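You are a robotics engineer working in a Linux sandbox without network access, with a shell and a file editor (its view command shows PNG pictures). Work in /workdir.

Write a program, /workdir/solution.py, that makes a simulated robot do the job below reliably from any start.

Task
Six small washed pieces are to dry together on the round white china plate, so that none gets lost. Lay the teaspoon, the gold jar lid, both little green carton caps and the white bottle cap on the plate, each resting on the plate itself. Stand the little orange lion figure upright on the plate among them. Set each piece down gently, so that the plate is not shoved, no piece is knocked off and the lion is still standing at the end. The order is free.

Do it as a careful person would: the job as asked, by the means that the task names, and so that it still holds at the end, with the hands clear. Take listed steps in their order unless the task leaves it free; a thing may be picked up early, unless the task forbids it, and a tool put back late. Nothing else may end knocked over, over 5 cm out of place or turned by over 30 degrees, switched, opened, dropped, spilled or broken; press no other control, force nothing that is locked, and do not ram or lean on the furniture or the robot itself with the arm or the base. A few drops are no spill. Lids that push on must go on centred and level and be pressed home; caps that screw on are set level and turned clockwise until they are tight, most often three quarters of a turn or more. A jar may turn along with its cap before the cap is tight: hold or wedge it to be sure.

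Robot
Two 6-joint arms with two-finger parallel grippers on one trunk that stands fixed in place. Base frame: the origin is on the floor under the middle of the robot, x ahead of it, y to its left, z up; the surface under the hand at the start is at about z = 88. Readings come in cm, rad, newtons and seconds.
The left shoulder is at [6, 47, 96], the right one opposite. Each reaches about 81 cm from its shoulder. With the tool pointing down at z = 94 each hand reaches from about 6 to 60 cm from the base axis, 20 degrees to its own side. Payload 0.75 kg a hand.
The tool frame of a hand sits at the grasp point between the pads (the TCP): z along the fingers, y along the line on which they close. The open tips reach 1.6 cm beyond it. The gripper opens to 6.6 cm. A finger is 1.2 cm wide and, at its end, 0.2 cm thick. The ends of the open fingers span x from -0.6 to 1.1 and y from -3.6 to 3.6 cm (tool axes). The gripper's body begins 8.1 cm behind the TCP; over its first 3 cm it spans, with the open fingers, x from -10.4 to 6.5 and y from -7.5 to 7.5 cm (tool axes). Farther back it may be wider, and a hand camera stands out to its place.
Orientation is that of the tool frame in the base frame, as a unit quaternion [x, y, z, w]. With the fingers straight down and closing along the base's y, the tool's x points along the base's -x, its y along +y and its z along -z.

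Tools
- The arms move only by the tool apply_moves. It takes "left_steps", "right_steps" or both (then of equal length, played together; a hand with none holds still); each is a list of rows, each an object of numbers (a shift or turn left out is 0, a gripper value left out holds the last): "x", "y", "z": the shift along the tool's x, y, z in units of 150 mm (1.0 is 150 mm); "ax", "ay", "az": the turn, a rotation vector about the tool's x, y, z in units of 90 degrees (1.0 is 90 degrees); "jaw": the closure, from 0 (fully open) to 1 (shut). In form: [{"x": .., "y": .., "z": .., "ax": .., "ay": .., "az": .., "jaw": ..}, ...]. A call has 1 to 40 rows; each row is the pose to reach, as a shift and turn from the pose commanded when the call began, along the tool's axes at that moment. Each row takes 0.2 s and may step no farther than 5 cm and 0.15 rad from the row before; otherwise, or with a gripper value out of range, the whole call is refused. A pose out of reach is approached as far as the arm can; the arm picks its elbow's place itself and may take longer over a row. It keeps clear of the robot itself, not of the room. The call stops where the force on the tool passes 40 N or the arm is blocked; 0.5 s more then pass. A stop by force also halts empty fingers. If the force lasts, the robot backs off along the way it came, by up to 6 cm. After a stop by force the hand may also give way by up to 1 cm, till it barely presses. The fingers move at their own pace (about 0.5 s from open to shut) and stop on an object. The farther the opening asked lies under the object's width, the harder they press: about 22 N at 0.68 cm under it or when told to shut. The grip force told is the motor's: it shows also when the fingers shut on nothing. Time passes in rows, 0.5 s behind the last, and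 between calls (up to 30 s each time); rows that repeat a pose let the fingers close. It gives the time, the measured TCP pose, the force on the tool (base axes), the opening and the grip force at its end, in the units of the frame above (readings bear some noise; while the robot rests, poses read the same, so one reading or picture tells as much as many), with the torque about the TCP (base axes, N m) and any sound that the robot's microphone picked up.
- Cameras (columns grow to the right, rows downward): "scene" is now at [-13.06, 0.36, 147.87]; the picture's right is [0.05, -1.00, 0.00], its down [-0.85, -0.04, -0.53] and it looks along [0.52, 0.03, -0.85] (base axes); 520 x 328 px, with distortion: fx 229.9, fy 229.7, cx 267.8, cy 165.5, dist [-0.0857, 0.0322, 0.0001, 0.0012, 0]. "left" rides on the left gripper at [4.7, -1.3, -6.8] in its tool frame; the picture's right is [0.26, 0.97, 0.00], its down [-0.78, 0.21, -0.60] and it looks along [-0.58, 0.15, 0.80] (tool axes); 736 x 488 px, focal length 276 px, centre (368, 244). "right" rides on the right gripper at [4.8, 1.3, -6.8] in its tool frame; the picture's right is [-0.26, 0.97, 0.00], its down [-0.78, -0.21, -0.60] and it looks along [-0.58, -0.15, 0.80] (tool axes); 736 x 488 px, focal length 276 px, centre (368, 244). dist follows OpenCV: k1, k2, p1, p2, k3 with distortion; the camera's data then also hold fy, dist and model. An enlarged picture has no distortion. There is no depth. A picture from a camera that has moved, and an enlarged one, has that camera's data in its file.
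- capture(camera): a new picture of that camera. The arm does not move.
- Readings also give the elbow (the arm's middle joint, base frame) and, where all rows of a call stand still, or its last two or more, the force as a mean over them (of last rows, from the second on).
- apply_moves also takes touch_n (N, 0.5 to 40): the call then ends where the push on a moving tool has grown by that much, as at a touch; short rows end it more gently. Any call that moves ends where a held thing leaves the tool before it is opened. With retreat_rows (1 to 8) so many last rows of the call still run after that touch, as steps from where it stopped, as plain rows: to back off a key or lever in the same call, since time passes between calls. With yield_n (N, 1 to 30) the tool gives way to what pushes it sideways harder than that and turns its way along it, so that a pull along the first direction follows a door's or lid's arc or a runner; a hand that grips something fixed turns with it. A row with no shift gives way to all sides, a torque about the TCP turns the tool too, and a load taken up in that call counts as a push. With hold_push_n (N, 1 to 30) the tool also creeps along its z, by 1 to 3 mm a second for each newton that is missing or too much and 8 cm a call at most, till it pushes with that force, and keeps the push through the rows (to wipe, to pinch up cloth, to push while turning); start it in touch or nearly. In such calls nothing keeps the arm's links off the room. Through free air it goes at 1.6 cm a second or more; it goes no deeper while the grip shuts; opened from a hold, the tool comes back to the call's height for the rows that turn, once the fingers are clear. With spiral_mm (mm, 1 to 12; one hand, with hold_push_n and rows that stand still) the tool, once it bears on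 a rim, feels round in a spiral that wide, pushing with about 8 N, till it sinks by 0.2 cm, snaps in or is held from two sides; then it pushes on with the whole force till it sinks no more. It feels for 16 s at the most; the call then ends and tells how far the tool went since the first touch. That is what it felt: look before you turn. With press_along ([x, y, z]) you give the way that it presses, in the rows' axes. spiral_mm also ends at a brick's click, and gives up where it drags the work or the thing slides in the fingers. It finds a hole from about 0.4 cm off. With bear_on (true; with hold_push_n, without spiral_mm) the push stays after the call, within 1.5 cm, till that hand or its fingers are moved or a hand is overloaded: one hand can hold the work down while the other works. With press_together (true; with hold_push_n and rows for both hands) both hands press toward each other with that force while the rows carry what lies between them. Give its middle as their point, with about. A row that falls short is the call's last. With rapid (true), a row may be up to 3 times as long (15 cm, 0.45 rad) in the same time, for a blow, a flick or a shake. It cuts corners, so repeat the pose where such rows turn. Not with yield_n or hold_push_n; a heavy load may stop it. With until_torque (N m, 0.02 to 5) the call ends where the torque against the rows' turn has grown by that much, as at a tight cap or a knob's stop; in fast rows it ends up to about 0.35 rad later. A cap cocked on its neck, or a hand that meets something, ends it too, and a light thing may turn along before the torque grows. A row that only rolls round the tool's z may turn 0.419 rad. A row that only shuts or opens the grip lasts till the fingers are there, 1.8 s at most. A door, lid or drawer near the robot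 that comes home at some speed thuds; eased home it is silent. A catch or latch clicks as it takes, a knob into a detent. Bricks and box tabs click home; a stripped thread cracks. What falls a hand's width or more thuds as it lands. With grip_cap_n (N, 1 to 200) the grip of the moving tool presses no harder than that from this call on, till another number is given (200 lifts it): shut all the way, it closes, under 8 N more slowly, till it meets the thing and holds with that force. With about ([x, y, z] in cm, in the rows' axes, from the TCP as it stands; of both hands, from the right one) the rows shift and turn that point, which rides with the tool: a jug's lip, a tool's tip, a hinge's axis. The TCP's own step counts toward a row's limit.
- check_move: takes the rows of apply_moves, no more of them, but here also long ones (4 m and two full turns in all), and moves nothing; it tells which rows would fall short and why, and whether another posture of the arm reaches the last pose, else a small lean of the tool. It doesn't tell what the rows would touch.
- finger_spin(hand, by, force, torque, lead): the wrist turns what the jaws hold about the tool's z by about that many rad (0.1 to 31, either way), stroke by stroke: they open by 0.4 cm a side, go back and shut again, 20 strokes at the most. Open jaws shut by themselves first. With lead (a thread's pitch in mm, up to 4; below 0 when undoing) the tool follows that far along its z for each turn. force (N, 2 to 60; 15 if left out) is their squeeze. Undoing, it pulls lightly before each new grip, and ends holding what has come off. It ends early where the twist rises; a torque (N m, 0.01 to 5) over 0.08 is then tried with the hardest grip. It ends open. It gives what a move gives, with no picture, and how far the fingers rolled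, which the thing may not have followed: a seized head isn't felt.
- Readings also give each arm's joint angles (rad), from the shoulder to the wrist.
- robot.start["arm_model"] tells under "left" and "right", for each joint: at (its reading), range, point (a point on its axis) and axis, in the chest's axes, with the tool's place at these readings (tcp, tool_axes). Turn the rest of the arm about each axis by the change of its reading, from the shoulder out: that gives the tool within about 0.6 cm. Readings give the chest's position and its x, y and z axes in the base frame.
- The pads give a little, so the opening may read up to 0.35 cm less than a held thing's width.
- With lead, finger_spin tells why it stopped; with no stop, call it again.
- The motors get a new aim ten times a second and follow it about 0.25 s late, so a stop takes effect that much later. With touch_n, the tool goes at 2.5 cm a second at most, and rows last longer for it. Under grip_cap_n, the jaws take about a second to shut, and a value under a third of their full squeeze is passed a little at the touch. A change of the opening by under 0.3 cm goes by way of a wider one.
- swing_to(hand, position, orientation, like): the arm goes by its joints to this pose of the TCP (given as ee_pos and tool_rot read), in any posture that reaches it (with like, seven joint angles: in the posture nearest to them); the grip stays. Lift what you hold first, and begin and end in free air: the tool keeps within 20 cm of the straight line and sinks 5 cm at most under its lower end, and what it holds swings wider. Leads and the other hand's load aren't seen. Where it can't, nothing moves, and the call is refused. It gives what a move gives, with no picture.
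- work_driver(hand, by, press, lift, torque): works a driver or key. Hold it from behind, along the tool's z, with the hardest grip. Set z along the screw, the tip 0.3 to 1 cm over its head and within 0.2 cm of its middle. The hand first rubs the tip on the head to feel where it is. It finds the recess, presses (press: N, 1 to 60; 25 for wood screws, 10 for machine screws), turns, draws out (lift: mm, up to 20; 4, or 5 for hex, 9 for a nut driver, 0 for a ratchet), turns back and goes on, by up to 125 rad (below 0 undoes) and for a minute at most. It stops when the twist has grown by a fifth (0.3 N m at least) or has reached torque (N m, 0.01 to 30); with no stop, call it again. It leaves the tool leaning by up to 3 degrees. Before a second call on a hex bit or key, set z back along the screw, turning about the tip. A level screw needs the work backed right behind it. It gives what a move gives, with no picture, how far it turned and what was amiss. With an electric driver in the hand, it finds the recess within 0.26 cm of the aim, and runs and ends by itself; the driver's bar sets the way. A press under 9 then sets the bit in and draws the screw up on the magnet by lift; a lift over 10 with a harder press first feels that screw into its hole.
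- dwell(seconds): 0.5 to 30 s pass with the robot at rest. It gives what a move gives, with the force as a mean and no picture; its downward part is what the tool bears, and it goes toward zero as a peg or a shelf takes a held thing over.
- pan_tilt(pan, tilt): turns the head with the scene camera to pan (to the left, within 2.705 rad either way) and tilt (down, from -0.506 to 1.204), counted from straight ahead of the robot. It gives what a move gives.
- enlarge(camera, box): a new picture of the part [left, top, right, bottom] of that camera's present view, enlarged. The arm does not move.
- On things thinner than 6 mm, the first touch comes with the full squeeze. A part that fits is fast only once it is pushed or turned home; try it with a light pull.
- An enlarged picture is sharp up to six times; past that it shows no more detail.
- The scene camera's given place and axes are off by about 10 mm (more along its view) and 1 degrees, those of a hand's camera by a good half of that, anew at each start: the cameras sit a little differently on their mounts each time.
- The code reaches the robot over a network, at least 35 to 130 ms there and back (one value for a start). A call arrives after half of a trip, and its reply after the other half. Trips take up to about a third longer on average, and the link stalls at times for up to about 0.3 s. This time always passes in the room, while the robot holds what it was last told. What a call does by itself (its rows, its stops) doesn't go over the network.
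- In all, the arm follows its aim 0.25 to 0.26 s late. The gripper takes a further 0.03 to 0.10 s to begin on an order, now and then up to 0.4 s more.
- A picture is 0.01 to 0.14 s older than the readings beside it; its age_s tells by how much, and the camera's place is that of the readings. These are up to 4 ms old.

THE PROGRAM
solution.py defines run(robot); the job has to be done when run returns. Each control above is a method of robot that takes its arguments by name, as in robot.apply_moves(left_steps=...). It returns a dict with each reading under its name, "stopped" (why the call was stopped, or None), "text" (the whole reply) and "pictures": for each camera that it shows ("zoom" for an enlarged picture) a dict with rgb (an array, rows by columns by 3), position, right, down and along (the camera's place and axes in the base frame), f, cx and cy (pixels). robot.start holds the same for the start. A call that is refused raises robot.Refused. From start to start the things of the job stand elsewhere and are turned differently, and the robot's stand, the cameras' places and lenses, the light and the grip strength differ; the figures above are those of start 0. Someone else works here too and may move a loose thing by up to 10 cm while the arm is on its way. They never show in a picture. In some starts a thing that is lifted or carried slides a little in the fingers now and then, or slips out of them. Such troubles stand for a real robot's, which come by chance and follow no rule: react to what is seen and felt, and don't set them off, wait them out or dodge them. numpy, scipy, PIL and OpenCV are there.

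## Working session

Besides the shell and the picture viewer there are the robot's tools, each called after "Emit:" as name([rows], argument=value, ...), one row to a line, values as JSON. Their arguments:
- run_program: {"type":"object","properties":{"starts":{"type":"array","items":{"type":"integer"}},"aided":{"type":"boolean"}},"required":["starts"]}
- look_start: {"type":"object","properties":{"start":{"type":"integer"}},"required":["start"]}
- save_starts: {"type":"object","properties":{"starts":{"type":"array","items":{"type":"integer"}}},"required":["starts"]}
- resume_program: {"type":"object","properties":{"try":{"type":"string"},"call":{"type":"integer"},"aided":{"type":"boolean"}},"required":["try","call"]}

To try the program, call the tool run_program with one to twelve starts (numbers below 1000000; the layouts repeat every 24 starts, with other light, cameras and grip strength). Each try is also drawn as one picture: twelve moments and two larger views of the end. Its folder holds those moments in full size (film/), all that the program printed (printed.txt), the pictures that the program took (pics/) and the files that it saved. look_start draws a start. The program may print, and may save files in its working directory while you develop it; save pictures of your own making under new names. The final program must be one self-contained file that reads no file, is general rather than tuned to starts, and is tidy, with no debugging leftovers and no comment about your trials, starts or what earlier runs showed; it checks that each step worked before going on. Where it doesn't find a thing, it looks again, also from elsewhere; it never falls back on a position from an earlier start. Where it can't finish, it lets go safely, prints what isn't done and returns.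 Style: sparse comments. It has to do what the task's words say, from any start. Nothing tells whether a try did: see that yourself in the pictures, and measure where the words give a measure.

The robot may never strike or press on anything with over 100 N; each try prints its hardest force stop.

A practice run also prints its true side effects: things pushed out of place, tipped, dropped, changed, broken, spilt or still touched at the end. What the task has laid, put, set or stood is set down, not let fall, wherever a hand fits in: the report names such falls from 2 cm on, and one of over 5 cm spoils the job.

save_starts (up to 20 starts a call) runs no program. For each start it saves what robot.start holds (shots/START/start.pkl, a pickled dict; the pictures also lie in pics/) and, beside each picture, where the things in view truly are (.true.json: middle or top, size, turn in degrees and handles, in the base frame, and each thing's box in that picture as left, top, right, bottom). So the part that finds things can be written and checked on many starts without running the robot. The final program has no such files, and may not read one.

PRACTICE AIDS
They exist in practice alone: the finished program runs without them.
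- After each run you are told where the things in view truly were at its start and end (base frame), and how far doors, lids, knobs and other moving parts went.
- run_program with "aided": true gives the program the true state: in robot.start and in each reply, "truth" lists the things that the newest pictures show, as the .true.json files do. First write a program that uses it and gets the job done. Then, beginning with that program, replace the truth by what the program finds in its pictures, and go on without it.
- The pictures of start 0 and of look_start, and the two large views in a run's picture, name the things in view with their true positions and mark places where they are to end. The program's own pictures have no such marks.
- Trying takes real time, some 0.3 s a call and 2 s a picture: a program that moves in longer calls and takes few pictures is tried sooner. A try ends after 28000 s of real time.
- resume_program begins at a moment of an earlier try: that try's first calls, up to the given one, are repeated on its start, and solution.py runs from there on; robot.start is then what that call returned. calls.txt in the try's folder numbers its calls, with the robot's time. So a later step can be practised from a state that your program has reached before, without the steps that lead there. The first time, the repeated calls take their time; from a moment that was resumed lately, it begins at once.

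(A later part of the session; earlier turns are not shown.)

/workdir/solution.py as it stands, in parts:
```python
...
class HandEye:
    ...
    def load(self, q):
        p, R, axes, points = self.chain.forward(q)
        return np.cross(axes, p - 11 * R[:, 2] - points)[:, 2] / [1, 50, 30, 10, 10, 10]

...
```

```bash
cd /workdir; ls runs/031_start216/pics | grep png | tail -60 | tr '\n' ' '; echo; python - <<'E'
import glob, cv2, numpy as np
rows=[]
for s in (212,223):
    z=sorted(glob.glob(f'runs/031_start{s}/pics/*_zoom.png'))[-4:]
    ims=[cv2.resize(cv2.imread(f),(400,300)) for f in z]
    for im,f in zip(ims,z): cv2.putText(im,f'{s} '+f.split('/')[-1],(4,18),0,0.5,(0,0,255),1)
    rows.append(np.hstack(ims))
cv2.imwrite('m2.png',np.vstack(rows))
fs=[f for f in sorted(glob.glob('runs/031_start216/pics/*_left.png')) if int(f.split('/')[-1][:3])>=160]
print([f.split('/')[-1] for f in fs])
E
sed -n 1705,1833p solution.py
```

```text
133_zoom.png 134_zoom.png 135_zoom.png 137_right.png 139_right.png 146_right.png 147_zoom.png 148_right.png 150_right.png 158_zoom.png 159_zoom.png 160_zoom.png 161_zoom.png 164_left.png 166_left.png 172_left.png 173_zoom.png 184_zoom.png 185_zoom.png 186_zoom.png 187_zoom.png 189_left.png 191_left.png 198_left.png 199_zoom.png 200_left.png 202_left.png 205_left.png 206_zoom.png 207_left.png 209_left.png 212_left.png 221_zoom.png 222_zoom.png 223_zoom.png 224_zoom.png 227_left.png 229_left.png 233_left.png 235_left.png 241_left.png 242_zoom.png 243_left.png 245_left.png 257_zoom.png 258_zoom.png 259_zoom.png 260_zoom.png 262_left.png 265_left.png 271_left.png 272_zoom.png 273_left.png 275_left.png 284_zoom.png 285_zoom.png 286_zoom.png 287_zoom.png 289_right.png 292_right.png 
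['164_left.png', '166_left.png', '172_left.png', '189_left.png', '191_left.png', '198_left.png', '200_left.png', '202_left.png', '205_left.png', '207_left.png', '209_left.png', '212_left.png', '227_left.png', '229_left.png', '233_left.png', '235_left.png', '241_left.png', '243_left.png', '245_left.png', '262_left.png', '265_left.png', '271_left.png', '273_left.png', '275_left.png']
    def bring(self, arm, goal):
        """Carry the held piece to above its goal, which may change if the plate has been moved."""
        scene = self.scene
        for _ in range(3):
            self.carry(arm, self.placing_pose(arm, goal))
            on_plate = over_plate(goal, scene.plate)
            shift = scene.follow_plate([arm.look(), scene.zoom_on_plate()])
            if not on_plate:
                if gap_between(goal, scene.plate) < 1.0:
                    break
                return goal
            if shift is None:
                raise Trouble("the plate is out of sight")
            if np.linalg.norm(shift) < 1.5:
                return replace(goal, pos=goal.pos + shift)
            goals = self.planner.goals(in_room(arm.held, *arm.where()), arm, scene.things())
            goal = next((g for g in goals if placing(arm, arm.held, g, scene.things())[0] < BLOCKED), None)
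            if goal is None:
                break
        raise Trouble("the plate has been moved")

    def put(self, arm, goal):
        goal = self.bring(arm, goal)
        for k in range(4):
            self.see_load(arm)
            pose = self.placing_pose(arm, goal, arm.pose[3])
            turn = np.abs(wrap(pose[3:] - arm.pose[3:])).max()
            if k and turn < 0.06 and apart(pose, arm.pose) < 0.6:
                break
            if turn > 0.35:
                self.carry(arm, pose)
            arm.settle(arm.drawn_in(raised(pose, 1.3), STRETCH), 0.2, 0.4, 2)
        arm.glide(raised(pose, 0.55), pace=0.6)
        left = arm.sink(pose[2] + (-0.1 if goal.kind is LION else 0.1), 0.2)
        self.check_grip(arm)
        if left > 0.8:
            raise Trouble(f"something is under the {goal.kind.name}")
        self.let_go(arm)
        self.scene.upset.discard(goal.kind)

    def let_go(self, arm):
        piece = in_room(arm.held, *arm.where())
        gap = Site(piece.middle(), self.scene.things()).release_gap(arm, arm.pose, max(arm.gap, piece.kind.width))
        arm.relax()
        arm.set_gap(gap)
        arm.held = None
        level = replace(piece, R=piece.R if piece.fallen() else rot(piece.yaw() * UP), score=1.0)
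        self.scene.pieces.append(resting(level, self.scene.plate))

    def put_aside(self, arm):
        """Set the held piece down on the nearest bare spot of the counter."""
        self.see_load(arm)
        piece = in_room(arm.held, *arm.where())
        attitude = piece.R if piece.fallen() else rot(piece.yaw() * UP)
        spots = self.planner.spots(piece, [attitude], lambda s: apart(s.pos, piece.pos) + max(arm.distance(s.pos), 52))
        for spot in itertools.islice(spots, 30):
            if placing(arm, arm.held, spot, self.scene.things())[0] < BLOCKED:
                return self.put(arm, spot)
        raise Trouble(f"there is no free spot for the {piece.kind.name}")

    def lower(self, arm):
        """Set the held piece down where it is."""
        piece = in_room(arm.held, *arm.where())
        arm.sink(arm.where()[0][2] + touching(piece, self.scene.plate).pos[2] - piece.pos[2], 0.3)
        self.let_go(arm)

    def free_hand(self, arm):
        """Get rid of a held piece as safely as can be."""
        for way in (self.put_aside, self.lower, self.let_go):
            if arm.held is None:
                return
            self.scene.upset.add(arm.held.kind)
            try:
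                arm.set_gap(0)
                if arm.grips(arm.held.kind):
                    way(arm)
                else:
                    self.scene.unseen.append(touching(in_room(arm.held, *arm.where()), self.scene.plate))
                    arm.held = None
            except (Trouble, self.robot.Refused) as trouble:
                print(trouble)
        arm.held = None

    def attempt(self, step, *arguments):
        """Run a step; after it, whatever happened, the hands are empty and out of the way."""
        result = None
        try:
            result = step(*arguments)
        except (Trouble, self.robot.Refused) as trouble:
            print(trouble)
        for arm in self.arms:
            self.free_hand(arm)
            for _ in range(3):
                try:
                    self.park(arm)
                    break
                except (Trouble, self.robot.Refused) as trouble:
                    print(trouble)
        return result

    def transfer(self, plan):
        self.pick(plan)
        self.put(plan.arm, plan.goal)
        return True

    def work(self):
        for arm in self.arms:
            arm.go_home()
        if not any(self.attempt(self.calibrate, *aim) for aim in ((0, 0.8), (0, 0.85), (0.15, 0.75), (-0.15, 0.9))):
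            print("the plate and the caps were not seen well enough to calibrate the arms")
            return
        if not self.scene.complete():
            self.attempt(self.survey)
        idle = 0
        for _ in range(26):
            plan = self.planner.next_plan() if self.scene.plate else None
            idle = 0 if plan else idle + 1
            if idle > 2 or not self.scene.undone():
                break
            if plan and not self.attempt(self.transfer, plan):
                self.planner.failed.append(plan)
            self.attempt(self.survey)


def run(robot):
    job = Job(robot)
    job.work()
    undone = job.scene.undone()
    print("Not done: " + ", ".join(undone) if undone else "All six pieces are on the plate, and the lion stands.")
```

View /workdir/m2.png

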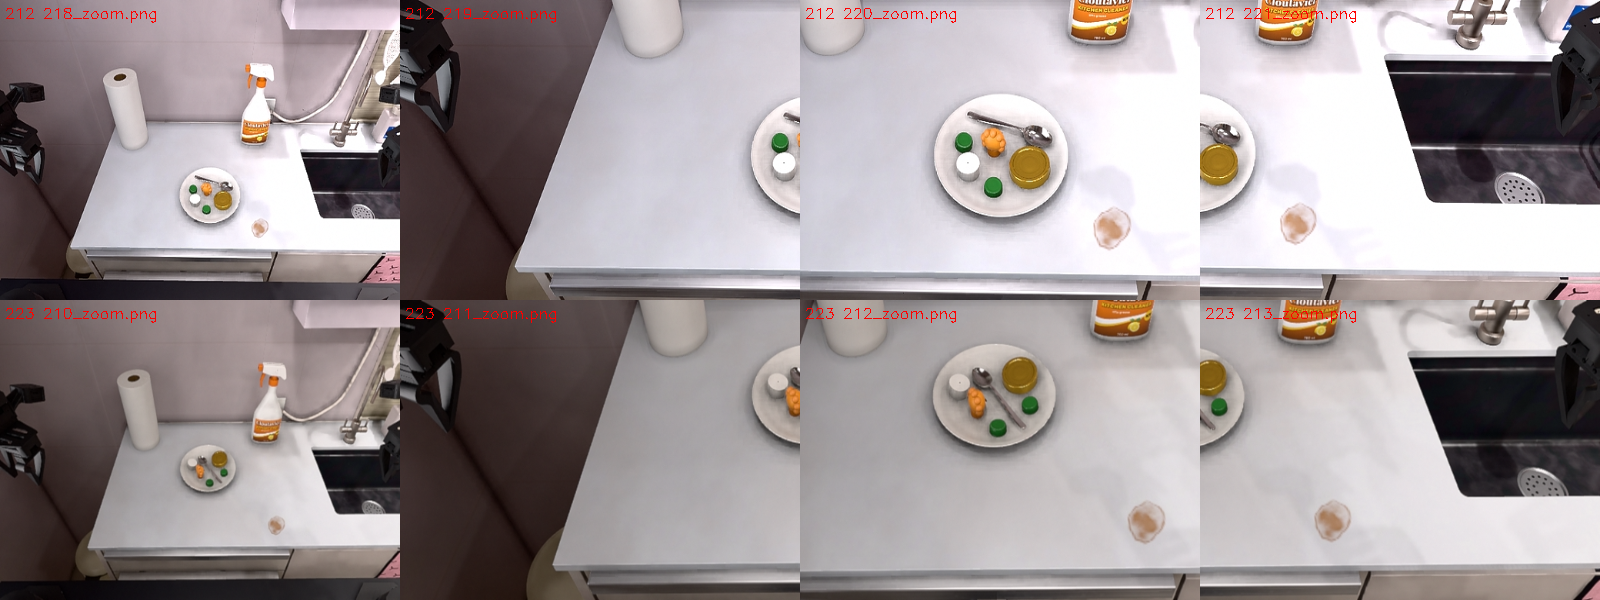

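```bash
cd /workdir; python - <<'E'
import cv2, numpy as np
n=['185_zoom','186_zoom','191_left','198_left','200_left','205_left','212_left','222_zoom','223_zoom','235_left','241_left','245_left','258_zoom','259_zoom','271_left','286_zoom']
ims=[]
for k in n:
    im=cv2.resize(cv2.imread(f'runs/031_start216/pics/{k}.png'),(400,280)); cv2.putText(im,k,(4,18),0,0.55,(0,0,255),2); ims.append(im)
cv2.imwrite('m2.png',np.vstack([np.hstack(ims[i:i+4]) for i in range(0,16,4)]))
E
for d in runs/030_* runs/031_*; do n=$(grep -vc "^All six" $d/printed.txt); [ $n -gt 0 ] && { echo $d; cat $d/printed.txt; }; done; cmp solution.py dev/final_v8.py && echo unchanged
```

```text
runs/030_start206
the teaspoon has left the fingers
the right arm fell short: stopped in row 2 (right hand): the held thing left the tool; the commanded pose is now the measured one
the right arm fell short: stopped in row 17 (right hand): the held thing left the tool; the commanded pose is now the measured one
All six pieces are on the plate, and the lion stands.
runs/030_start211
the teaspoon is not seen where it was
All six pieces are on the plate, and the lion stands.
runs/031_start216
the lion can't be set down there
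All six pieces are on the plate, and the lion stands.
unchanged
```

View /workdir/m2.png

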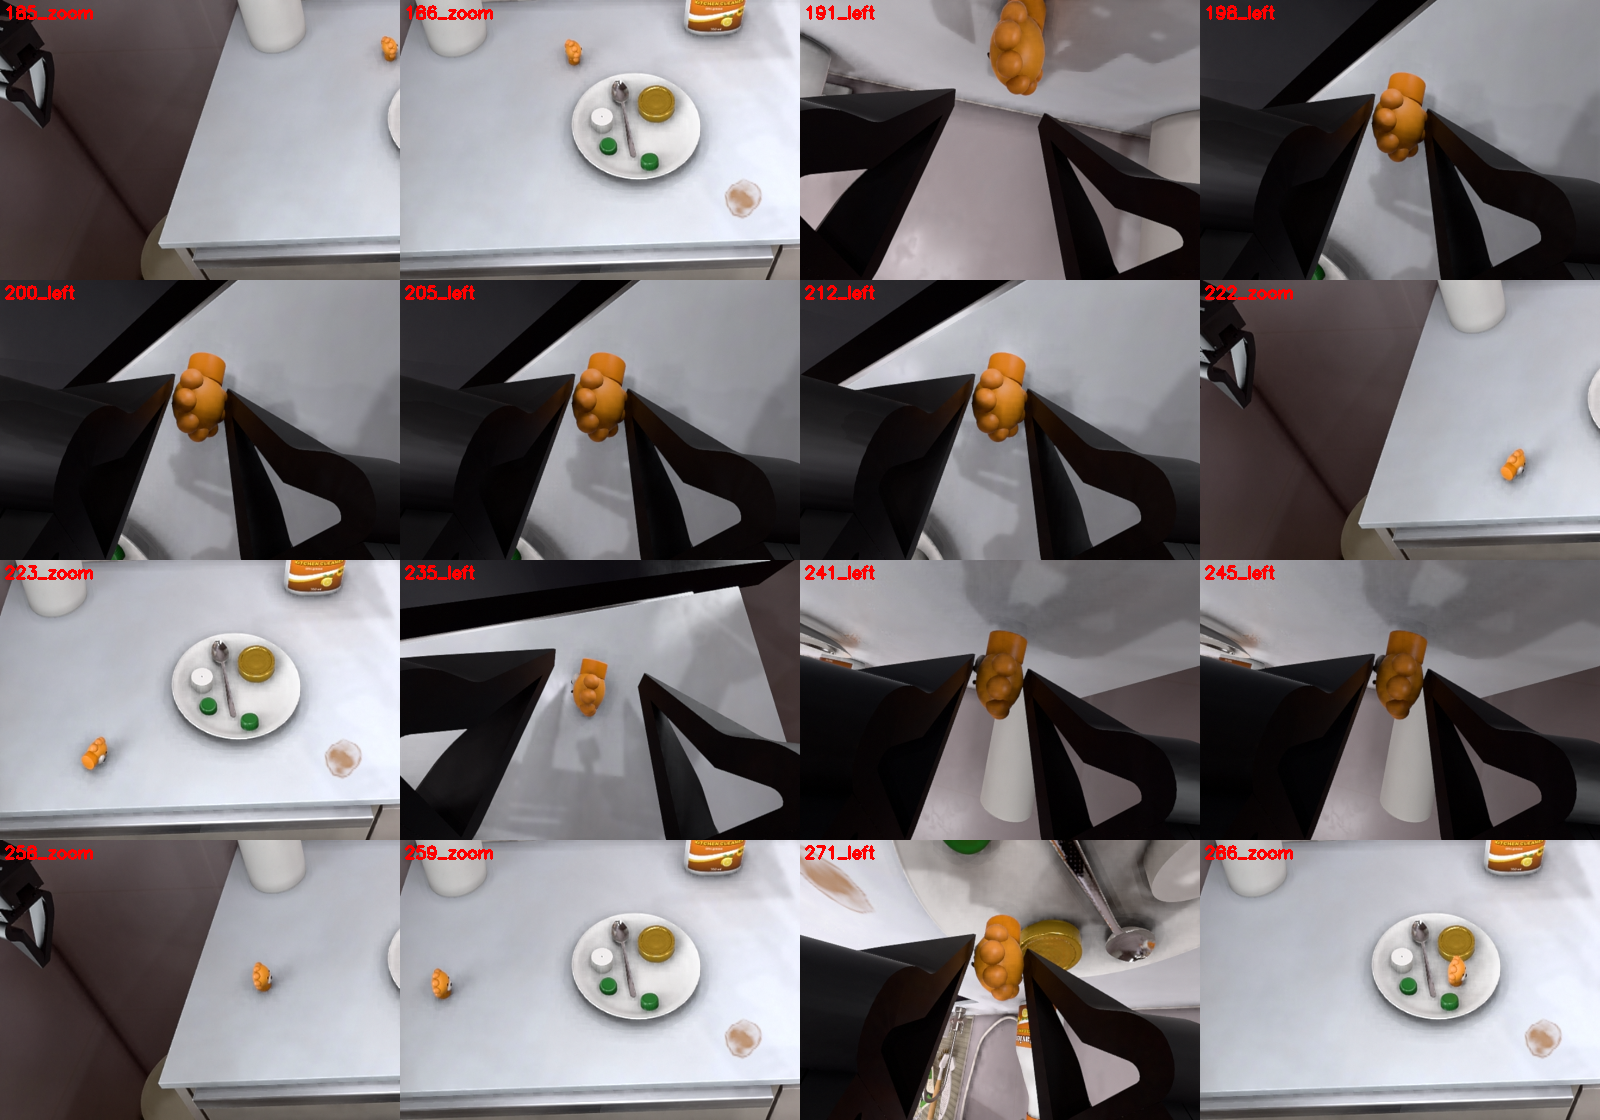

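```bash
cd /workdir; python - <<'E'
import json, numpy as np, glob
for k in ['189','191','198','200','202','205','207','209','212','233','235','241','243','245','262','265','271','275']:
    d=json.load(open(f'runs/031_start216/pics/{k}_left.json'))
    R=np.array([d['right'],d['down'],d['along']]).T
    C=np.array([[0.26,0.97,0],[-0.78,0.21,-0.60],[-0.58,0.15,0.80]]).T
    T=R@np.linalg.inv(C)
    tcp=np.array(d['position'])-T@np.array([4.7,-1.3,-6.8])
    print(k,np.round(tcp,1),'z',np.round(T[:,2],2),'y',np.round(T[:,1],2),'tilt',round(np.degrees(np.arccos(-T[2,2]/np.linalg.norm(T[:,2])))))
E
grep -n "^class \|^def \|    def " solution.py | sed -n 95,200p
```

```text
189 [58.4  4.5 96.5] z [ 0.72 -0.21 -0.66] y [0.35 0.93 0.07] tilt 49
191 [58.5  4.1 93.5] z [ 0.75 -0.11 -0.66] y [0.22 0.97 0.07] tilt 49
198 [30.4 15.5 92.4] z [-0.53  0.05 -0.85] y [ 0.68  0.62 -0.39] tilt 32
200 [30.4 15.5 92.4] z [-0.53  0.05 -0.85] y [ 0.68  0.62 -0.39] tilt 32
202 [30.4 15.5 92.4] z [-0.53  0.05 -0.84] y [ 0.68  0.62 -0.39] tilt 32
205 [30.6 15.4 92.6] z [-0.54  0.08 -0.84] y [ 0.67  0.63 -0.38] tilt 33
207 [30.6 15.4 92.6] z [-0.54  0.08 -0.84] y [ 0.67  0.63 -0.38] tilt 33
209 [30.5 15.4 92.4] z [-0.54  0.08 -0.84] y [ 0.67  0.63 -0.39] tilt 33
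212 [30.7 15.  92.1] z [-0.45  0.02 -0.89] y [ 0.61  0.73 -0.3 ] tilt 27
233 [31.5 14.8 97.5] z [-0.55  0.31 -0.77] y [ 0.51  0.85 -0.03] tilt 39
235 [31.9 14.7 94.1] z [-0.61  0.33 -0.72] y [ 0.51  0.86 -0.04] tilt 44
241 [39.8 24.5 92.1] z [ 0.75 -0.2  -0.64] y [0.32 0.94 0.08] tilt 51
243 [39.8 24.5 92.1] z [ 0.75 -0.2  -0.64] y [0.32 0.94 0.08] tilt 51
245 [39.8 24.5 92.1] z [ 0.75 -0.2  -0.64] y [0.32 0.94 0.08] tilt 51
262 [39.  24.1 96.8] z [ 0.43 -0.29 -0.86] y [0.62 0.78 0.04] tilt 31
265 [39.  24.2 94.6] z [ 0.42 -0.29 -0.86] y [0.62 0.78 0.04] tilt 31
271 [39.7 -8.3 93.6] z [ 0.27 -0.43 -0.86] y [0.88 0.46 0.04] tilt 31
275 [39.6 -8.4 91.7] z [ 0.26 -0.42 -0.87] y [0.88 0.46 0.04] tilt 30
719:def fit_spoon(spoon, shot, plate):
721:    def fit(guess, lean, spans):
735:def spoons(shot, plate, step=0.25):
747:def candidates(shot, kind, plate, avoid):
761:def track(thing, shots, plate):
772:def find(shots, kind, count, known=(), plate=None, avoid=()):
788:def tall_things(shot):
806:def finger_outline(shot):
812:def find_fingers(eye, shots):
823:def rough_sighting(shot, thing):
834:def calibrate(shots, things):
886:class Trouble(Exception):
895:class Arm:
899:    def __init__(self, robot, side):
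910:    def read(self, reply):
914:    def where(self):
917:    def measured(self):
921:    def picture(self):
924:    def look(self):
927:    def radial(self, p):
930:    def distance(self, p):
933:    def overreach(self, pose, reach=REACH):
938:    def drawn_in(self, pose, reach=REACH):
942:    def can_take(self, pose):
949:    def nearest(self, pose, q):
958:    def between(self, a, b, share):
965:    def band(self, q):
973:    def send(self, orders, **options):
997:    def glide(self, *poses, pace=2.5):
1018:    def settle(self, pose, across, other, tries=4):
1025:    def sink(self, z, step):
1044:    def relax(self):
1048:    def set_gap(self, gap, **options):
1052:    def grips(self, kind):
1055:    def go_home(self):
1065:class Scene:
1069:    def __init__(self, robot):
1075:    def things(self, but=None):
1078:    def aim(self, pan, tilt):
1082:    def zoom(self, x, y, top):
1089:    def zoom_on_plate(self):
1095:    def look(self):
1100:    def recognise(self, close_shots=()):
1113:    def complete(self):
1116:    def doubtful(self, piece, before):
1125:    def landmarks(self):
1128:    def follow_plate(self, shots):
1142:    def done(self, piece):
1147:    def undone(self):
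1152:    def bare(self, thing):
1174:def hand_points(gap):
1181:def columns(things):
1187:def clearance(points, poses, obstacles):
1195:def tip_height(pose):
1199:def raised(pose, rise):
1203:def at_height(pose, tips):
1207:def around(arm, thing):
1211:def in_hand(thing, p, R):
1215:def in_room(held, p, R):
1219:class Site:
1222:    def __init__(self, place, others):
1226:    def lift(self, pose, gap):
1231:    def room(self, arm, pose, gap):
1234:    def effort(self, arm, pose, gap):
1241:    def grasp_pose(self, piece, grip, heading, lean, gap):
1246:    def release_gap(self, arm, pose, width):
1253:class Plan:
1264:def cheapest(plans):
1268:def easiest(arm, options):
1274:def grasps(arm, piece, others, grip=0):
1283:    def skew(pose):
1301:def levelling(held, goal):
1309:def placing(arm, held, goal, others, near=None):
1333:def plan_transfer(takes, goal, others):
1345:def route(arm, start, end, points, obstacles):
1364:def arrange(plate, laid, waiting, arms):
1378:    def strain(x):
1402:class Planner:
1405:    def __init__(self, scene, arms):
1408:    def misses(self, arm, piece):
1411:    def takes(self, arm, piece, others):
1417:    def likely_arm(self, piece):
1423:    def goals(self, piece, arm, others):
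1429:    def direct(self, piece, others):
1440:    def spots(self, piece, attitudes, cost):
1446:    def onto_counter(self, piece, others, attitudes, cost):
1454:    def by_way_of(self, piece, others, attitudes, cost, going_on):
1460:    def relay(self, piece, others):
1469:    def stand_up(self, lion, others):
1474:    def turn_round(self, lion, others):
1482:    def onward(self, piece, others):
1486:    def uncrowd(self, piece, others):
1496:    def next_plan(self):
1508:    def make_room(self, waiting):
1526:class Job:
1527:    def __init__(self, robot):
1533:    def travel(self, arm, pose, gap=OPEN):
1543:    def park(self, arm):
1554:    def hover(self, arm, place, twist, lean, z, back):
1562:    def peer(self, place, twist=0.0):
1567:    def calibration_views(self, arm):
1580:    def calibrate(self, pan, tilt):
1601:    def search(self):
1614:    def inspect(self, piece):
1621:    def survey(self):
1630:    def sight(self, plan, piece, spans):
```

```bash
cd /workdir; s=$(grep -n "^class Planner" solution.py | cut -d: -f1); p=$(grep -n "^def placing" solution.py | cut -d: -f1); sed -n "${p},$((p+45))p" solution.py; echo ......; sed -n "${s},$((s+215))p" solution.py
```

```text
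def placing(arm, held, goal, others, near=None):
    """The cost and the pose of the easiest way to have a held piece just touch down at its goal.
    A heading close to `near` is preferred."""
    site, (lean, roll, askew) = Site(goal.middle(), others), levelling(held, goal)
    if goal.kind is LION and askew > 0.25:
        return np.inf, None
    headings, costs = around(arm, goal), np.zeros(len(TWISTS))
    if goal.way() is not None:
        headings = bearing(goal.R @ (tool(0, lean, roll) @ held.R)[0]) + np.array([0, -0.1, 0.1])
        costs = np.array([0, 0.2, 0.2])
    if near is not None:
        costs = costs + np.abs(wrap(headings - near))
    gap, options = min(OPEN, goal.kind.width + 1.0), []
    for heading, cost in zip(headings, costs):
        R = tool(heading, lean, roll)
        piece = in_room(held, 0, R)
        piece = touching(replace(piece, pos=piece.pos + goal.middle() - piece.middle()), site.plate)
        pose = np.r_[piece.pos - R @ held.pos, heading, lean, roll]
        lift = site.lift(pose, gap)
        pose = raised(pose, lift)
        options.append((cost + 3 * lift + 8 * askew + site.effort(arm, pose, gap), pose))
    return easiest(arm, options)


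def plan_transfer(takes, goal, others):
    """The best of some grasps for taking their piece to a goal, or None."""
    if any(gap_between(goal, t) < 0.4 for t in others if t.kind is not PLATE):
        return None
    plans = []
    for take in takes:
        if take.arm.distance(goal.pos) < 71:
            held = in_hand(take.piece, take.pose[:3], tool(*take.pose[3:]))
            plans.append(replace(take, goal=goal, cost=take.cost + placing(take.arm, held, goal, others)[0]))
    return cheapest(plan for plan in plans if plan.cost < BLOCKED)


def route(arm, start, end, points, obstacles):
    """The cost and the poses of the shortest clear way, straight or by one corner."""
    aside = np.r_[flat(bearing(end - start) + np.pi / 2), 0, 0, 0]
    ways = [[end]] + [[arm.drawn_in(arm.between(start, end, share) + offset * aside), end]
                      for offset in (4, -4, 8, -8, 13, -13) for share in (0.5, 0.15, 0.85)]
    chosen = np.inf, [end]
    for poses in ways:
        legs = list(zip([start] + poses, poses))
        length = sum(np.linalg.norm(b[:3] - a[:3]) for a, b in legs)
        if length > chosen[0] or any(arm.distance(corner) < 18 for corner in poses[:-1]):
......
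class Planner:
    """Chooses which piece goes where next, and by which arm."""

    def __init__(self, scene, arms):
        self.scene, self.arms, self.failed, self.evictions = scene, arms, [], 0

    def misses(self, arm, piece):
        return [plan for plan in self.failed if plan.arm is arm and apart(plan.piece.pos, piece.pos) < 1.5]

    def takes(self, arm, piece, others):
        """The grasps of a piece; one that has failed costs more each time."""
        tried = [plan.pose[4] for plan in self.misses(arm, piece)]
        return [replace(take, cost=take.cost + 5 ** tried.count(take.pose[4]) - 1)
                for take in grasps(arm, piece, others)]

    def likely_arm(self, piece):
        slack = 1.5 if piece.kind in (SPOON, LION) else 4.5
        to_plate = [arm.distance(self.scene.plate.pos) for arm in self.arms]
        efforts = [max(arm.distance(piece.pos), far - slack) for arm, far in zip(self.arms, to_plate)]
        return self.arms[int(np.argmin(efforts if min(efforts) < 67 else to_plate))]

    def goals(self, piece, arm, others):
        rest = [t for t in others if t.kind in PIECES]
        laid = [t for t in rest if over_plate(t, self.scene.plate)]
        waiting = [t for t in rest if t not in laid]
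        return arrange(self.scene.plate, laid, [piece] + waiting, [arm] + [self.likely_arm(t) for t in waiting])

    def direct(self, piece, others):
        """A move onto the plate; the arms take turns at a piece that they keep missing."""
        likely = self.likely_arm(piece)
        for arm in sorted(self.arms, key=lambda arm: (len(self.misses(arm, piece)) // 2, arm is not likely)):
            takes = self.takes(arm, piece, others)
            for goal in self.goals(piece, arm, others)[:6] if takes else []:
                plan = plan_transfer(takes, goal, others)
                if plan and apart(goal.pos, piece.pos) > 0.5:
                    return plan
        return None

    def spots(self, piece, attitudes, cost):
        """Bare places on the counter for a piece, the cheapest first."""
        spots = [Thing(piece.kind, [x, y, COUNTER] - R[:, 2] * piece.kind.height / 2, R)
                 for x in range(28, 56, 3) for y in range(-24, 31, 3) for R in attitudes]
        return (touching(spot, None) for spot in sorted(spots, key=cost) if self.scene.bare(spot))

    def onto_counter(self, piece, others, attitudes, cost):
        """Moves to bare spots, by the nearer arm first."""
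        for arm in sorted(self.arms, key=lambda arm: arm.distance(piece.pos)):
            takes = self.takes(arm, piece, others)
            spots = self.spots(piece, attitudes, lambda spot: cost(arm, spot) + 0.1 * apart(spot.pos, piece.pos))
            plans = (plan_transfer(takes, spot, others) for spot in itertools.islice(spots, 150 if takes else 0))
            yield from itertools.islice(filter(None, plans), 20)

    def by_way_of(self, piece, others, attitudes, cost, going_on):
        """A move to a spot on the counter from which it is easy to go on."""
        pairs = ((plan, going_on(plan.goal, others)) for plan in self.onto_counter(piece, others, attitudes, cost))
        plans = (replace(plan, cost=plan.cost + sequel.cost) for plan, sequel in pairs if sequel)
        return cheapest(itertools.islice(plans, 5))

    def relay(self, piece, others):
        """A move to where the arm that is nearer to the plate can take the piece over."""
        second = min(self.arms, key=lambda arm: arm.distance(self.scene.plate.pos))
        yaws = turns(8) if piece.kind is SPOON else [0.0]
        return self.by_way_of(
            piece, others, [rot(yaw * UP) for yaw in yaws],
            lambda arm, spot: max(arm.distance(spot.pos), second.distance(spot.pos), 54)
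            + 4 * (piece.kind is SPOON) * abs(np.sin(spot.yaw() - second.radial(spot.pos))), self.direct)

    def stand_up(self, lion, others):
        """A move that stands the fallen lion on the counter."""
        plans = self.onto_counter(lion, others, [np.eye(3)], lambda arm, spot: abs(arm.distance(spot.pos) - 40))
        return cheapest(itertools.islice(plans, 5))

    def turn_round(self, lion, others):
        """A move that lays the fallen lion so that it can be stood up."""
        attitudes = [rot(1.45 * flat(turn) if lion.upturned() else turn * UP) @ lion.R for turn in turns(12)]
        return self.by_way_of(
            lion, others, attitudes,
            lambda arm, spot: abs(arm.distance(spot.pos) - 38) + 10 * abs(np.sin(spot.way() - arm.radial(spot.pos))),
            self.stand_up)

    def onward(self, piece, others):
        first, second = (self.stand_up, self.turn_round) if piece.fallen() else (self.direct, self.relay)
        return first(piece, others) or second(piece, others)

    def uncrowd(self, piece, others):
        """A move that takes a neighbour off the plate, where that lets the fingers get at a piece."""
        near = [t for t in others if t.kind in PIECES and self.scene.done(t) and gap_between(t, piece) < 2.5]
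        if not near or self.evictions > 4 or not self.onward(piece, [t for t in others if t not in near]):
            return None
        self.evictions += 1
        moves = (self.onto_counter(t, self.scene.things(but=t), [rot(t.yaw() * UP)], lambda arm, spot: 0)
                 for t in sorted(near, key=lambda t: gap_between(t, piece)))
        return next(itertools.chain.from_iterable(moves), None)

    def next_plan(self):
        """Pieces that lie amiss on the plate come first, and those that keep failing last."""
        scene = self.scene
        waiting = [t for t in scene.pieces if not scene.done(t)]
        astray = [t for t in waiting if gap_between(t, scene.plate) < 0][::-1]
        waiting = sorted(astray, key=lambda t: t.kind not in scene.upset) + [t for t in waiting if t not in astray]
        for piece in sorted(waiting, key=lambda t: sum(plan.piece.kind is t.kind for plan in self.failed) // 3):
            plan = self.onward(piece, scene.things(but=piece)) or self.uncrowd(piece, scene.things(but=piece))
            if plan:
                return plan
        return self.make_room(waiting)

    def make_room(self, waiting):
        """A move of a piece that is in the way of a waiting one."""
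        laid = [t for t in self.scene.pieces if t not in waiting and t.kind is not LION]
        for piece, blocker in itertools.product(waiting, laid[::-1]):
            others = [t for t in self.scene.things(but=piece) if t is not blocker]
            if not piece.fallen() and self.direct(piece, others):
                plan = self.direct(blocker, self.scene.things(but=blocker))
                if plan:
                    return plan
        return None


# The job

SWEEP = [np.array([x, y, COUNTER]) for x, y in ((36, 5), (36, 30), (56, 30), (60, 5), (56, -20), (36, -22))]
LEAST_SCORE = {SPOON: 0.4, GOLD: 0.45, WHITE: 0.5}


class Job:
    def __init__(self, robot):
        self.robot = robot
        self.scene = Scene(robot)
        self.arms = [Arm(robot, side) for side in ("left", "right")]
        self.planner = Planner(self.scene, self.arms)

    def travel(self, arm, pose, gap=OPEN):
        for other in self.arms:
            if other is not arm:
                self.park(other)
        cost, poses = route(arm, arm.pose, pose, hand_points(gap), columns(self.scene.things()))
        if cost > 10 * BLOCKED:
            raise Trouble(f"there is no clear way for the {arm.side} arm")
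        arm.jaw = 1 - gap / OPEN
        arm.glide(*poses)

    def park(self, arm):
        if not np.allclose(arm.pose, arm.home):
            if tip_height(arm.pose) < TRAVEL - 0.5:
                clear = arm.drawn_in(raised(arm.pose, min(3.0, TRAVEL - tip_height(arm.pose))), STRETCH)
                arm.glide(clear, arm.drawn_in(at_height(clear, TRAVEL)), pace=1.2)
            poses = route(arm, arm.pose, arm.home, hand_points(OPEN), columns(self.scene.tall))[1]
            arm.jaw = 0.0
            arm.glide(*poses)
        if arm.lost_track:
            arm.go_home()

    def hover(self, arm, place, twist, lean, z, back):
        """Point the hand camera at a place, from well clear of the tall things."""
        heading = arm.radial(place) + twist
        pose = arm.drawn_in(np.r_[(place - back * flat(heading))[:2], z, heading, lean, 0], REACH - 2)
        while clearance(hand_points(OPEN), [pose], columns(self.scene.tall)) < 3.5:
            pose[0] -= 1
        self.travel(arm, pose)

    def peer(self, place, twist=0.0):
        arm = min(self.arms, key=lambda arm: arm.distance(place))
        self.hover(arm, place, twist, 0.15, COUNTER + 11, 7)
        return arm.look()

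    def calibration_views(self, arm):
        plate = self.scene.plate.pos
        near = min(self.scene.landmarks(), key=lambda t: abs(arm.distance(t.pos) - 42)).pos
        middle, views = (near + plate) / 2, []
        for place, twist, lean, z, back in ((near, 0, 0, 19, 2), (middle, 0.9, 0, 16, 3), (middle, -0.9, 0, 16, 3),
                                            (middle, -1.1, 0.5, 14, 9), (plate, 0, 0.55, 11, 6),
                                            (middle, 1.1, 0.5, 14, 9), (near, 0, 0, 11, 0)):
            self.hover(arm, place, twist * arm.sign, lean, COUNTER + z, back)
            views.append((arm.q, arm.picture()))
        self.park(arm)
        arm.eye.learn_mount(views)
        return [arm.eye.shot(picture, q, OPEN) for q, picture in views]

    def calibrate(self, pan, tilt):
        """Calibrate the cameras and the arms on things that keep still. Tells whether that worked."""
        scene = self.scene
        for eye in [scene.eye] + [arm.eye for arm in self.arms]:
            eye.x[:] = 0
        scene.aim(pan, tilt)
        scene.look()
        before = scene.landmarks()
        if scene.plate not in before or len(before) < 3:
            return False
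        shots = [shot for arm in self.arms for shot in self.calibration_views(arm)]
        scene.look()
        still = [t for t in before if any(u.kind is t.kind and apart(u.pos, t.pos) < 0.4 for u in scene.landmarks())]
        if len(still) < 3 or still[-1].kind is not PLATE:
            return False
        misfit = calibrate(shots + scene.tiles, still)
        scene.view.update()
        scene.overview.update()
        scene.recognise()
        return max(misfit.values()) < 0.6

    def search(self):
        """Look with the hands for what the head camera misses: first where it was, then everywhere."""
        scene, visited, shots = self.scene, [], []
        while not scene.complete() and len(visited) < 12:
            places = [t.middle() for t in scene.unseen + scene.pieces if t.score <= SURE]
            places += ([scene.plate.pos] if scene.plate else []) + SWEEP
            place = next((p for p in places if all(apart(p, v) > 4 for v in visited)), None)
            if place is None:
                break
            visited.append(place)
            shots.append(self.peer(place))
            scene.recognise(shots)

    def inspect(self, piece):
        """Find out from two sides how a piece has come to lie."""
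        shots = [self.peer(piece.middle(), twist) for twist in (-0.7, 0.7)]
        seen = (lion_pose if piece.kind is LION else piece_pose)(piece, shots, self.scene.plate)
```

```bash
cd /workdir/dev; ls -t | head -50; cat build.py; cat ed.py; sed -n 1614,1640p ../solution.py; sed -n 1095,1150p ../solution.py; sed -n 1274,1308p ../solution.py
```

```text
final_v8.py
t70.py
s1.txt
s2.txt
t69.py
expo.py
ends.py
final_v7.py
t68.py
t67.py
t66.py
cal_020_start36.pkl
cal_020_start41.pkl
cal_020_start40.pkl
chk2.py
chk.py
sim.py
t65.py
cal_019_start34.pkl
cal_019_start32.pkl
cal_019_start21.pkl
x_plate.py
t64.py
tail.py
t63.py
cal_016_start30.pkl
cal_016_start29.pkl
cal_016_start27.pkl
cal_016_start26.pkl
m_counter.py
m_plate.py
x_topple.py
t62.py
t61.py
t60.py
t59.py
cal_014_start33.pkl
x_drop.py
t58.py
t55.py
t57.py
cal_013_start23.pkl
cal_013_start20.pkl
cal_013_start17.pkl
cal_013_start14.pkl
cal_013_start8.pkl
t56.py
cal_013_start5.pkl
t54.py
t53.py
import glob,sys,re
s=''.join(open(f).read() for f in sorted(glob.glob('/workdir/src/[a-z]_*.py')))
if 'final' in sys.argv: s=''.join(l for l in s.splitlines(True) if not l.rstrip().endswith('# dev'))
else:
    for f in sys.argv[1:]: s+=open(f).read()
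    s+=open('/workdir/dev/tail.py').read()
compile(s,'solution.py','exec'); open('/workdir/solution.py','w').write(s); print(len(s.splitlines()),'lines')
def sub(f,a,b,n=1):
    f='/workdir/src/'+f; s=open(f).read(); assert s.count(a)>=1,(f,a); assert n==0 or s.count(a)==n,(f,a,s.count(a)); open(f,'w').write(s.replace(a,b))
    def inspect(self, piece):
        """Find out from two sides how a piece has come to lie."""
        shots = [self.peer(piece.middle(), twist) for twist in (-0.7, 0.7)]
        seen = (lion_pose if piece.kind is LION else piece_pose)(piece, shots, self.scene.plate)
        if seen.score > LEAST_SCORE.get(piece.kind, 0.6) and not any(dazzled(shot, piece) for shot in shots):
            piece.pos, piece.R, piece.score = seen.pos, seen.R, max(seen.score, piece.score)

    def survey(self):
        scene = self.scene
        before = [t for t in scene.pieces if t.score > 0]
        scene.look()
        self.search()
        for piece in scene.pieces:
            if scene.doubtful(piece, before):
                self.inspect(piece)

    def sight(self, plan, piece, spans):
        """The piece as the hand camera sees it, or as it was last seen if that camera is dazzled."""
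        shot = plan.arm.look()
        seen = close_pose(piece, shot, spans)
        if seen.score > LEAST_SCORE.get(piece.kind, 0.6) and apart(seen.pos, piece.pos) < 1.5:
            return seen
        if dazzled(shot, piece):
            return piece
        plan.piece.score = 0.0
        self.scene.upset.add(piece.kind)
        raise Trouble(f"the {piece.kind.name} is not seen where it was")
    def look(self):
        self.overview = self.zoom((24, 70), (-38, 42), COUNTER + 27)
        self.tiles = [self.zoom((21, 70), (y - 20, y + 20), COUNTER + 2) for y in (28, 0, -27)]
        self.recognise()

    def recognise(self, close_shots=()):
        shots = self.tiles + list(close_shots)
        tall = tall_things(self.overview)
        self.tall = tall + [t for t in self.tall if all(t.kind is not u.kind for u in tall)]
        self.plate = next(iter(find(shots, PLATE, 1, [self.plate] if self.plate else [])), None)
        known, self.pieces, self.unseen = self.pieces + self.unseen, [], []
        for kind, count in PIECES.items():
            before = [t for t in known if t.kind is kind]
            found = find(shots, kind, count, before, self.plate, self.tall)
            gone = [t for t in before if all(apart(t.middle(), u.middle()) > 2.0 for u in found)]
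            self.pieces += found
            self.unseen += [replace(t, score=0.0) for t in gone[:count - sum(t.score > SURE for t in found)]]

    def complete(self):
        return self.plate is not None and sum(t.score > SURE for t in self.pieces) == sum(PIECES.values())

    def doubtful(self, piece, before):
        """Whether a piece may lie otherwise than it seems from one side."""
        known = any(t.kind is piece.kind and t.askew() == piece.askew()
                    and apart(t.pos, piece.pos) < (1.5 if t.kind is SPOON else 0.8) for t in before)
        if piece.kind is LION:
            return not known or piece.score < 0.7 or over_plate(piece, self.plate)
        crowded = any(gap_between(piece, t) < 0.5 for t in self.things(but=piece) if t.kind is not PLATE)
        return not known and (crowded or piece.askew() or piece.kind in self.upset)

    def landmarks(self):
        return [t for t in self.pieces + [self.plate] if t and t.kind in (GREEN, WHITE, GOLD, PLATE) and t.score > SURE]

    def follow_plate(self, shots):
        """Find the plate anew, and take what lies on it along. Gives how far it has moved, or None."""
        found = find(shots, PLATE, 1, [self.plate], self.plate)
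        if not found:
            return None
        shift = found[0].pos - self.plate.pos
        laid = [t for t in self.pieces + self.unseen if over_plate(t, self.plate)]
        self.plate = found[0]
        for piece in laid:
            piece.pos = piece.pos + shift
        if np.linalg.norm(shift) > 1.5 and any(track(t, shots, self.plate).score < SURE for t in laid):
            raise Trouble("the plate has been moved")
        return shift

    def done(self, piece):
        least = 0.2 if piece.kind in self.upset else -0.7
        return (self.plate is not None and within_plate(piece, self.plate) and not piece.askew()
                and all(gap_between(piece, t) > least for t in self.pieces if t is not piece))

    def undone(self):
        """The names of the pieces that are not seen to be where they belong."""
        return [kind.name for kind, count in PIECES.items()
                for _ in range(count - sum(t.kind is kind and self.done(t) for t in self.pieces))]
def grasps(arm, piece, others, grip=0):
    """The easiest clear grasp of a piece for each lean, and from each end if it is long.
    Its further grips are tried where the first is out of reach."""
    site, way, plans = Site(piece.grip(grip), others), piece.way(), []
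    leans = LEANS + (0.8, 0.88) if piece.kind is LION else LEANS
    skews = np.arange(-5, 5) * np.pi / 10 if piece.kind is LION else np.zeros(1)
    sides = [around(arm, piece)] if way is None else [way + skews, way + np.pi + skews]
    deep = piece.grip(grip)[2] - (0.45 if piece.kind is SPOON else 0.2)

    def skew(pose):
        return 0.0 if way is None else abs(np.sin(pose[3] - way))

    for lean, headings in itertools.product(STEEP_LEANS if piece.askew() else leans, sides):
        for slack in (2.0, 1.0):
            gap = min(OPEN, piece.kind.width + slack)
            poses = [site.grasp_pose(piece, grip, heading, lean, gap) for heading in headings]
            options = [(site.effort(arm, pose, gap) + 20 * skew(pose), pose) for pose in poses
                       if tip_height(pose) < deep and (slack > 1 or skew(pose) < 0.6)]
            cost, pose = easiest(arm, [option for option in options if option[0] < BLOCKED])
            if pose is not None:
                plans.append(Plan(cost + 2 - slack, arm, piece, grip, pose, gap))
                break
    if len(plans) < 4 and grip + 1 < len(piece.kind.grips):
        plans += [replace(plan, cost=plan.cost + 0.5) for plan in grasps(arm, piece, others, grip + 1)]
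    return plans


def levelling(held, goal):
    """The lean and the roll that give a held piece its goal's attitude, and how far they fall short."""
    up = DOWN @ held.R @ goal.R[2]
    lean = np.clip(np.arctan2(up[0], up[2]), STEEP_LEANS[0], STEEP_LEANS[-1])
    roll = np.clip(up[1] / np.cos(lean), -0.4, 0.4) if goal.kind is LION and abs(up[1]) > 0.05 else 0.0
    return lean, roll, np.arccos(np.clip(tool(0, lean, roll)[2] @ DOWN @ up, -1, 1))
```

```bash
cd /workdir; ls runs/031_start216; cat dev/tail.py; grep -n "# dev" src/*.py | cut -c1-220; sed -n 1,30p dev/sim.py; cat runs/031_start216/pics/191_left.json | head -c 900
```

```text
calls.txt
film
film.png
pics
printed.txt
solution.py


import pickle, time, traceback
_LOG, _OUT = [], []
np.set_printoptions(precision=2, suppress=True, linewidth=250)
def _fmt(v):
    if isinstance(v, Thing):
        return '<%s %.2f,%.2f,%.2f yaw%.0f tilt%.0f s%.2f>' % (v.kind.name.split()[0][:5], *v.pos, np.degrees(v.yaw()), np.degrees(v.tilt()), v.score)
    if isinstance(v, Scene): return ' '.join(_fmt(t) for t in v.things())
    if isinstance(v, Plan): return '%s %s -> %s twist %.2f lean %.2f gap %.1f cost %.2f' % (v.arm.side, _fmt(v.piece), _fmt(v.goal), wrap(v.pose[3] - v.arm.radial(v.piece.pos)), v.pose[4], v.gap, v.cost)
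    if isinstance(v, (float, np.floating)): return '%.2f' % v
    if isinstance(v, (list, tuple)): return '[' + ' '.join(map(_fmt, v)) + ']'
    return str(v).replace('\n', '')
def dev(*a):
    _OUT.append('%3d ' % len(_LOG) + ' '.join(map(_fmt, a)))
class _Rec:
    def __init__(s, robot):
        s.robot, s.start, s.Refused = robot, robot.start, robot.Refused
    def __getattr__(s, name):
        def call(**kw):
            r = getattr(s.robot, name)(**kw)
            d = dict(r); d['pictures'] = {k: dict(v, rgb=cv2.imencode('.png', v['rgb'])[1]) for k, v in (r.get('pictures') or {}).items()}
            _LOG.append((name, kw, d))
            return r
        return call
_run = run
def run(robot):
    t0 = time.process_time()
    try:
        _run(_Rec(robot))
    except Exception:
        print(traceback.format_exc()[-900:])
    print('calls', len(_LOG), 'cpu %.0f' % (time.process_time() - t0))
    pickle.dump((dict(robot.start), _LOG), open('log.pkl', 'wb'))
    open('dev.txt', 'w').write('\n'.join(_OUT) + '\n')
src/f_arm.py:135:        dev('glide', self.side, self.pose[:3] - self.where()[0], (self.q - q) * 1000, self.learnt * 1000)  # dev
src/f_arm.py:159:            dev('sink', self.side, aim - z, self.pose[2] - z)  # dev
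src/g_scene.py:52:        dev('seen', self)  # dev
src/i_job.py:79:        dev('calibrated', list(misfit.values()), len(still))  # dev
src/i_job.py:102:        dev('inspect', piece, seen)  # dev
src/i_job.py:119:        dev('sight', piece, seen, dazzled(shot, piece))  # dev
src/i_job.py:146:        dev('grasp', aim()[:3] - arm.where()[0], aim())  # dev
src/i_job.py:150:        dev('gap', arm.gap)  # dev
src/i_job.py:167:            dev('load', in_room(arm.held, *shot.hand), seen)  # dev
src/i_job.py:201:            dev('plate', scene.plate, shift)  # dev
src/i_job.py:229:        dev('put', left, pose[:3] - arm.where()[0], in_room(arm.held, *arm.where()), self.scene.plate)  # dev
src/i_job.py:286:            dev('trouble', trouble)  # dev
src/i_job.py:298:        dev('plan', plan)  # dev
from t11 import *
class Kin:
    class Refused(Exception): pass
    def __init__(s,start):
        s.start=start; s.cmd={}; s.t={}; s.q={}; s.gap={'left':6.6,'right':6.6}; s.width=0; s.q5=9; s.room=9; s.notes=[]; s.calls=0
    def reply(s,text=''):
        d=dict(stopped=None,text=text)
        for a in s.job.arms:
            if a.side in s.q: q=np.insert(s.true(a),2,0)
            else: q=s.start[a.side+'_joint angles']
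            d[a.side+'_joint angles']=q; d[a.side+'_finger_gap']=s.gap[a.side]
        return d
    def true(s,a):
        o=s.q[a.side]; lo,hi=np.array(a.band(o))-a.learnt; s.t[a.side]=np.clip(s.t.get(a.side,o),o+lo,o+hi); return s.t[a.side]
    def arm(s,h): return s.job.arms[h=='right']
    def swing_to(s,hand,position,orientation):
        a=s.arm(hand); s.cmd[hand]=np.array(position),Rotation.from_quat(orientation).as_matrix()
        s.q[hand]=a.chain.inverse(*s.cmd[hand],np.array([0.3*a.sign,-0.5,1.8,0,1.8,0])); return s.reply()
    def apply_moves(s,left_steps=None,right_steps=None,**o):
        h='left' if left_steps else 'right'; a=s.arm(h); p0,R0=pl,Rl=s.cmd[h]; s.calls+=1; P=[]
        for r in left_steps or right_steps:
            p,R=p0+R0@np.array([r['x'],r['y'],r['z']])*15,R0@rot(np.array([r['ax'],r['ay'],r['az']])*np.pi/2)
            if np.linalg.norm(p-pl)>5 or np.linalg.norm(rotvec(Rl.T@R))>0.15: raise s.Refused('long row')
            P.append((p,R)); pl,Rl=p,R
        s.gap[h]=max(6.6*(1-r['jaw']),s.width if r['jaw']>0.99 else 0)
        obs=columns(t for t in s.job.scene.things() if t.kind is not PLATE and t is not s.target)
        for p,R in P:
            q=a.chain.inverse(p,R,s.q[h])
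            if q is None or np.any(q<a.chain.range[:,0]) or np.any(q>a.chain.range[:,1]):
                s.notes.append('limit %s'%q); return s.reply('out of reach')
{"position": [50.14, 4.56, 94.38], "right": [0.0508, 0.9914, -0.1206], "down": [0.089, 0.1159, 0.9893], "along": [0.9947, -0.061, -0.0824], "f": 275.6, "cx": 368.0, "cy": 244.0, "age_s": 0.015}
```

```bash
cd /workdir/dev; python build.py
```

```text
1881 lines
```

Emit:
run_program(starts=[216], aided=true)

```text
start 216: the program ran to its end; ended at 374 s after 205 calls; force stops 0; side effects: none; picture: runs/032_start216/film.png
truly, at the start (base frame, cm): teaspoon middle [28.8, -32.9, 88.7], turned -41.0 degrees; side plate middle [42.0, -6.0, 89.0], turned -171.0 degrees; lid middle [50.0, -22.0, 88.7], turned -90.0 degrees; lid middle [39.0, 16.0, 88.5], turned -90.0 degrees; lid middle [40.0, -20.0, 88.5], turned -90.0 degrees; washing-up liquid cap middle [30.0, 12.0, 88.9], turned -90.0 degrees; lion straw topper middle [57.4, 3.8, 90.0], turned 34.0 degrees; top linen unit drawer middle [42.1, 4.1, 77.2], slid to 0.0 (shut 0.0, open 38.5); spray bottle trigger middle [65.0, -18.3, 110.5], turned to -0.0 degrees (shut 0.0, open 20.0); spray bottle middle [65.0, -22.0, 101.5], turned -90.0 degrees; kitchen roll middle [65.0, 26.0, 99.5], turned -90.0 degrees
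truly, at the end (base frame, cm): teaspoon middle [41.9, -6.2, 89.3], turned 64.0 degrees; side plate middle [42.1, -6.1, 89.0], turned -170.0 degrees; lid middle [46.0, -9.4, 89.7], turned -127.0 degrees; lid middle [34.9, -5.0, 89.6], turned -74.0 degrees; lid middle [47.7, -3.7, 89.4], turned -65.0 degrees; washing-up liquid cap middle [40.6, 0.8, 90.0], turned -90.0 degrees; lion straw topper middle [38.9, -3.8, 90.6], turned -36.0 degrees
truly, parts that move: top linen unit drawer slides from 0 (shut) to 385 (open) mm: 0 at the start, 0 to 0 on the way, 0 at the end; spray bottle trigger turns from 0 (shut) to 20 (open) degrees: -0 at the start, -0 to -0 on the way, -0 at the end; second linen unit drawer slides from 0 (shut) to 385 (open) mm: 0 at the start, 0 to 0 on the way, 0 at the end; pure water lever turns from 0 (shut) to 80 (open) degrees: 0 at the start, 0 to 0 on the way, 0 at the end; filtered water lever turns from 0 (shut) to 80 (open) degrees: 0 at the start, 0 to 0 on the way, 0 at the end
the lion is not seen where it was
All six pieces are on the plate, and the lion stands.
calls 205 cpu 35
```

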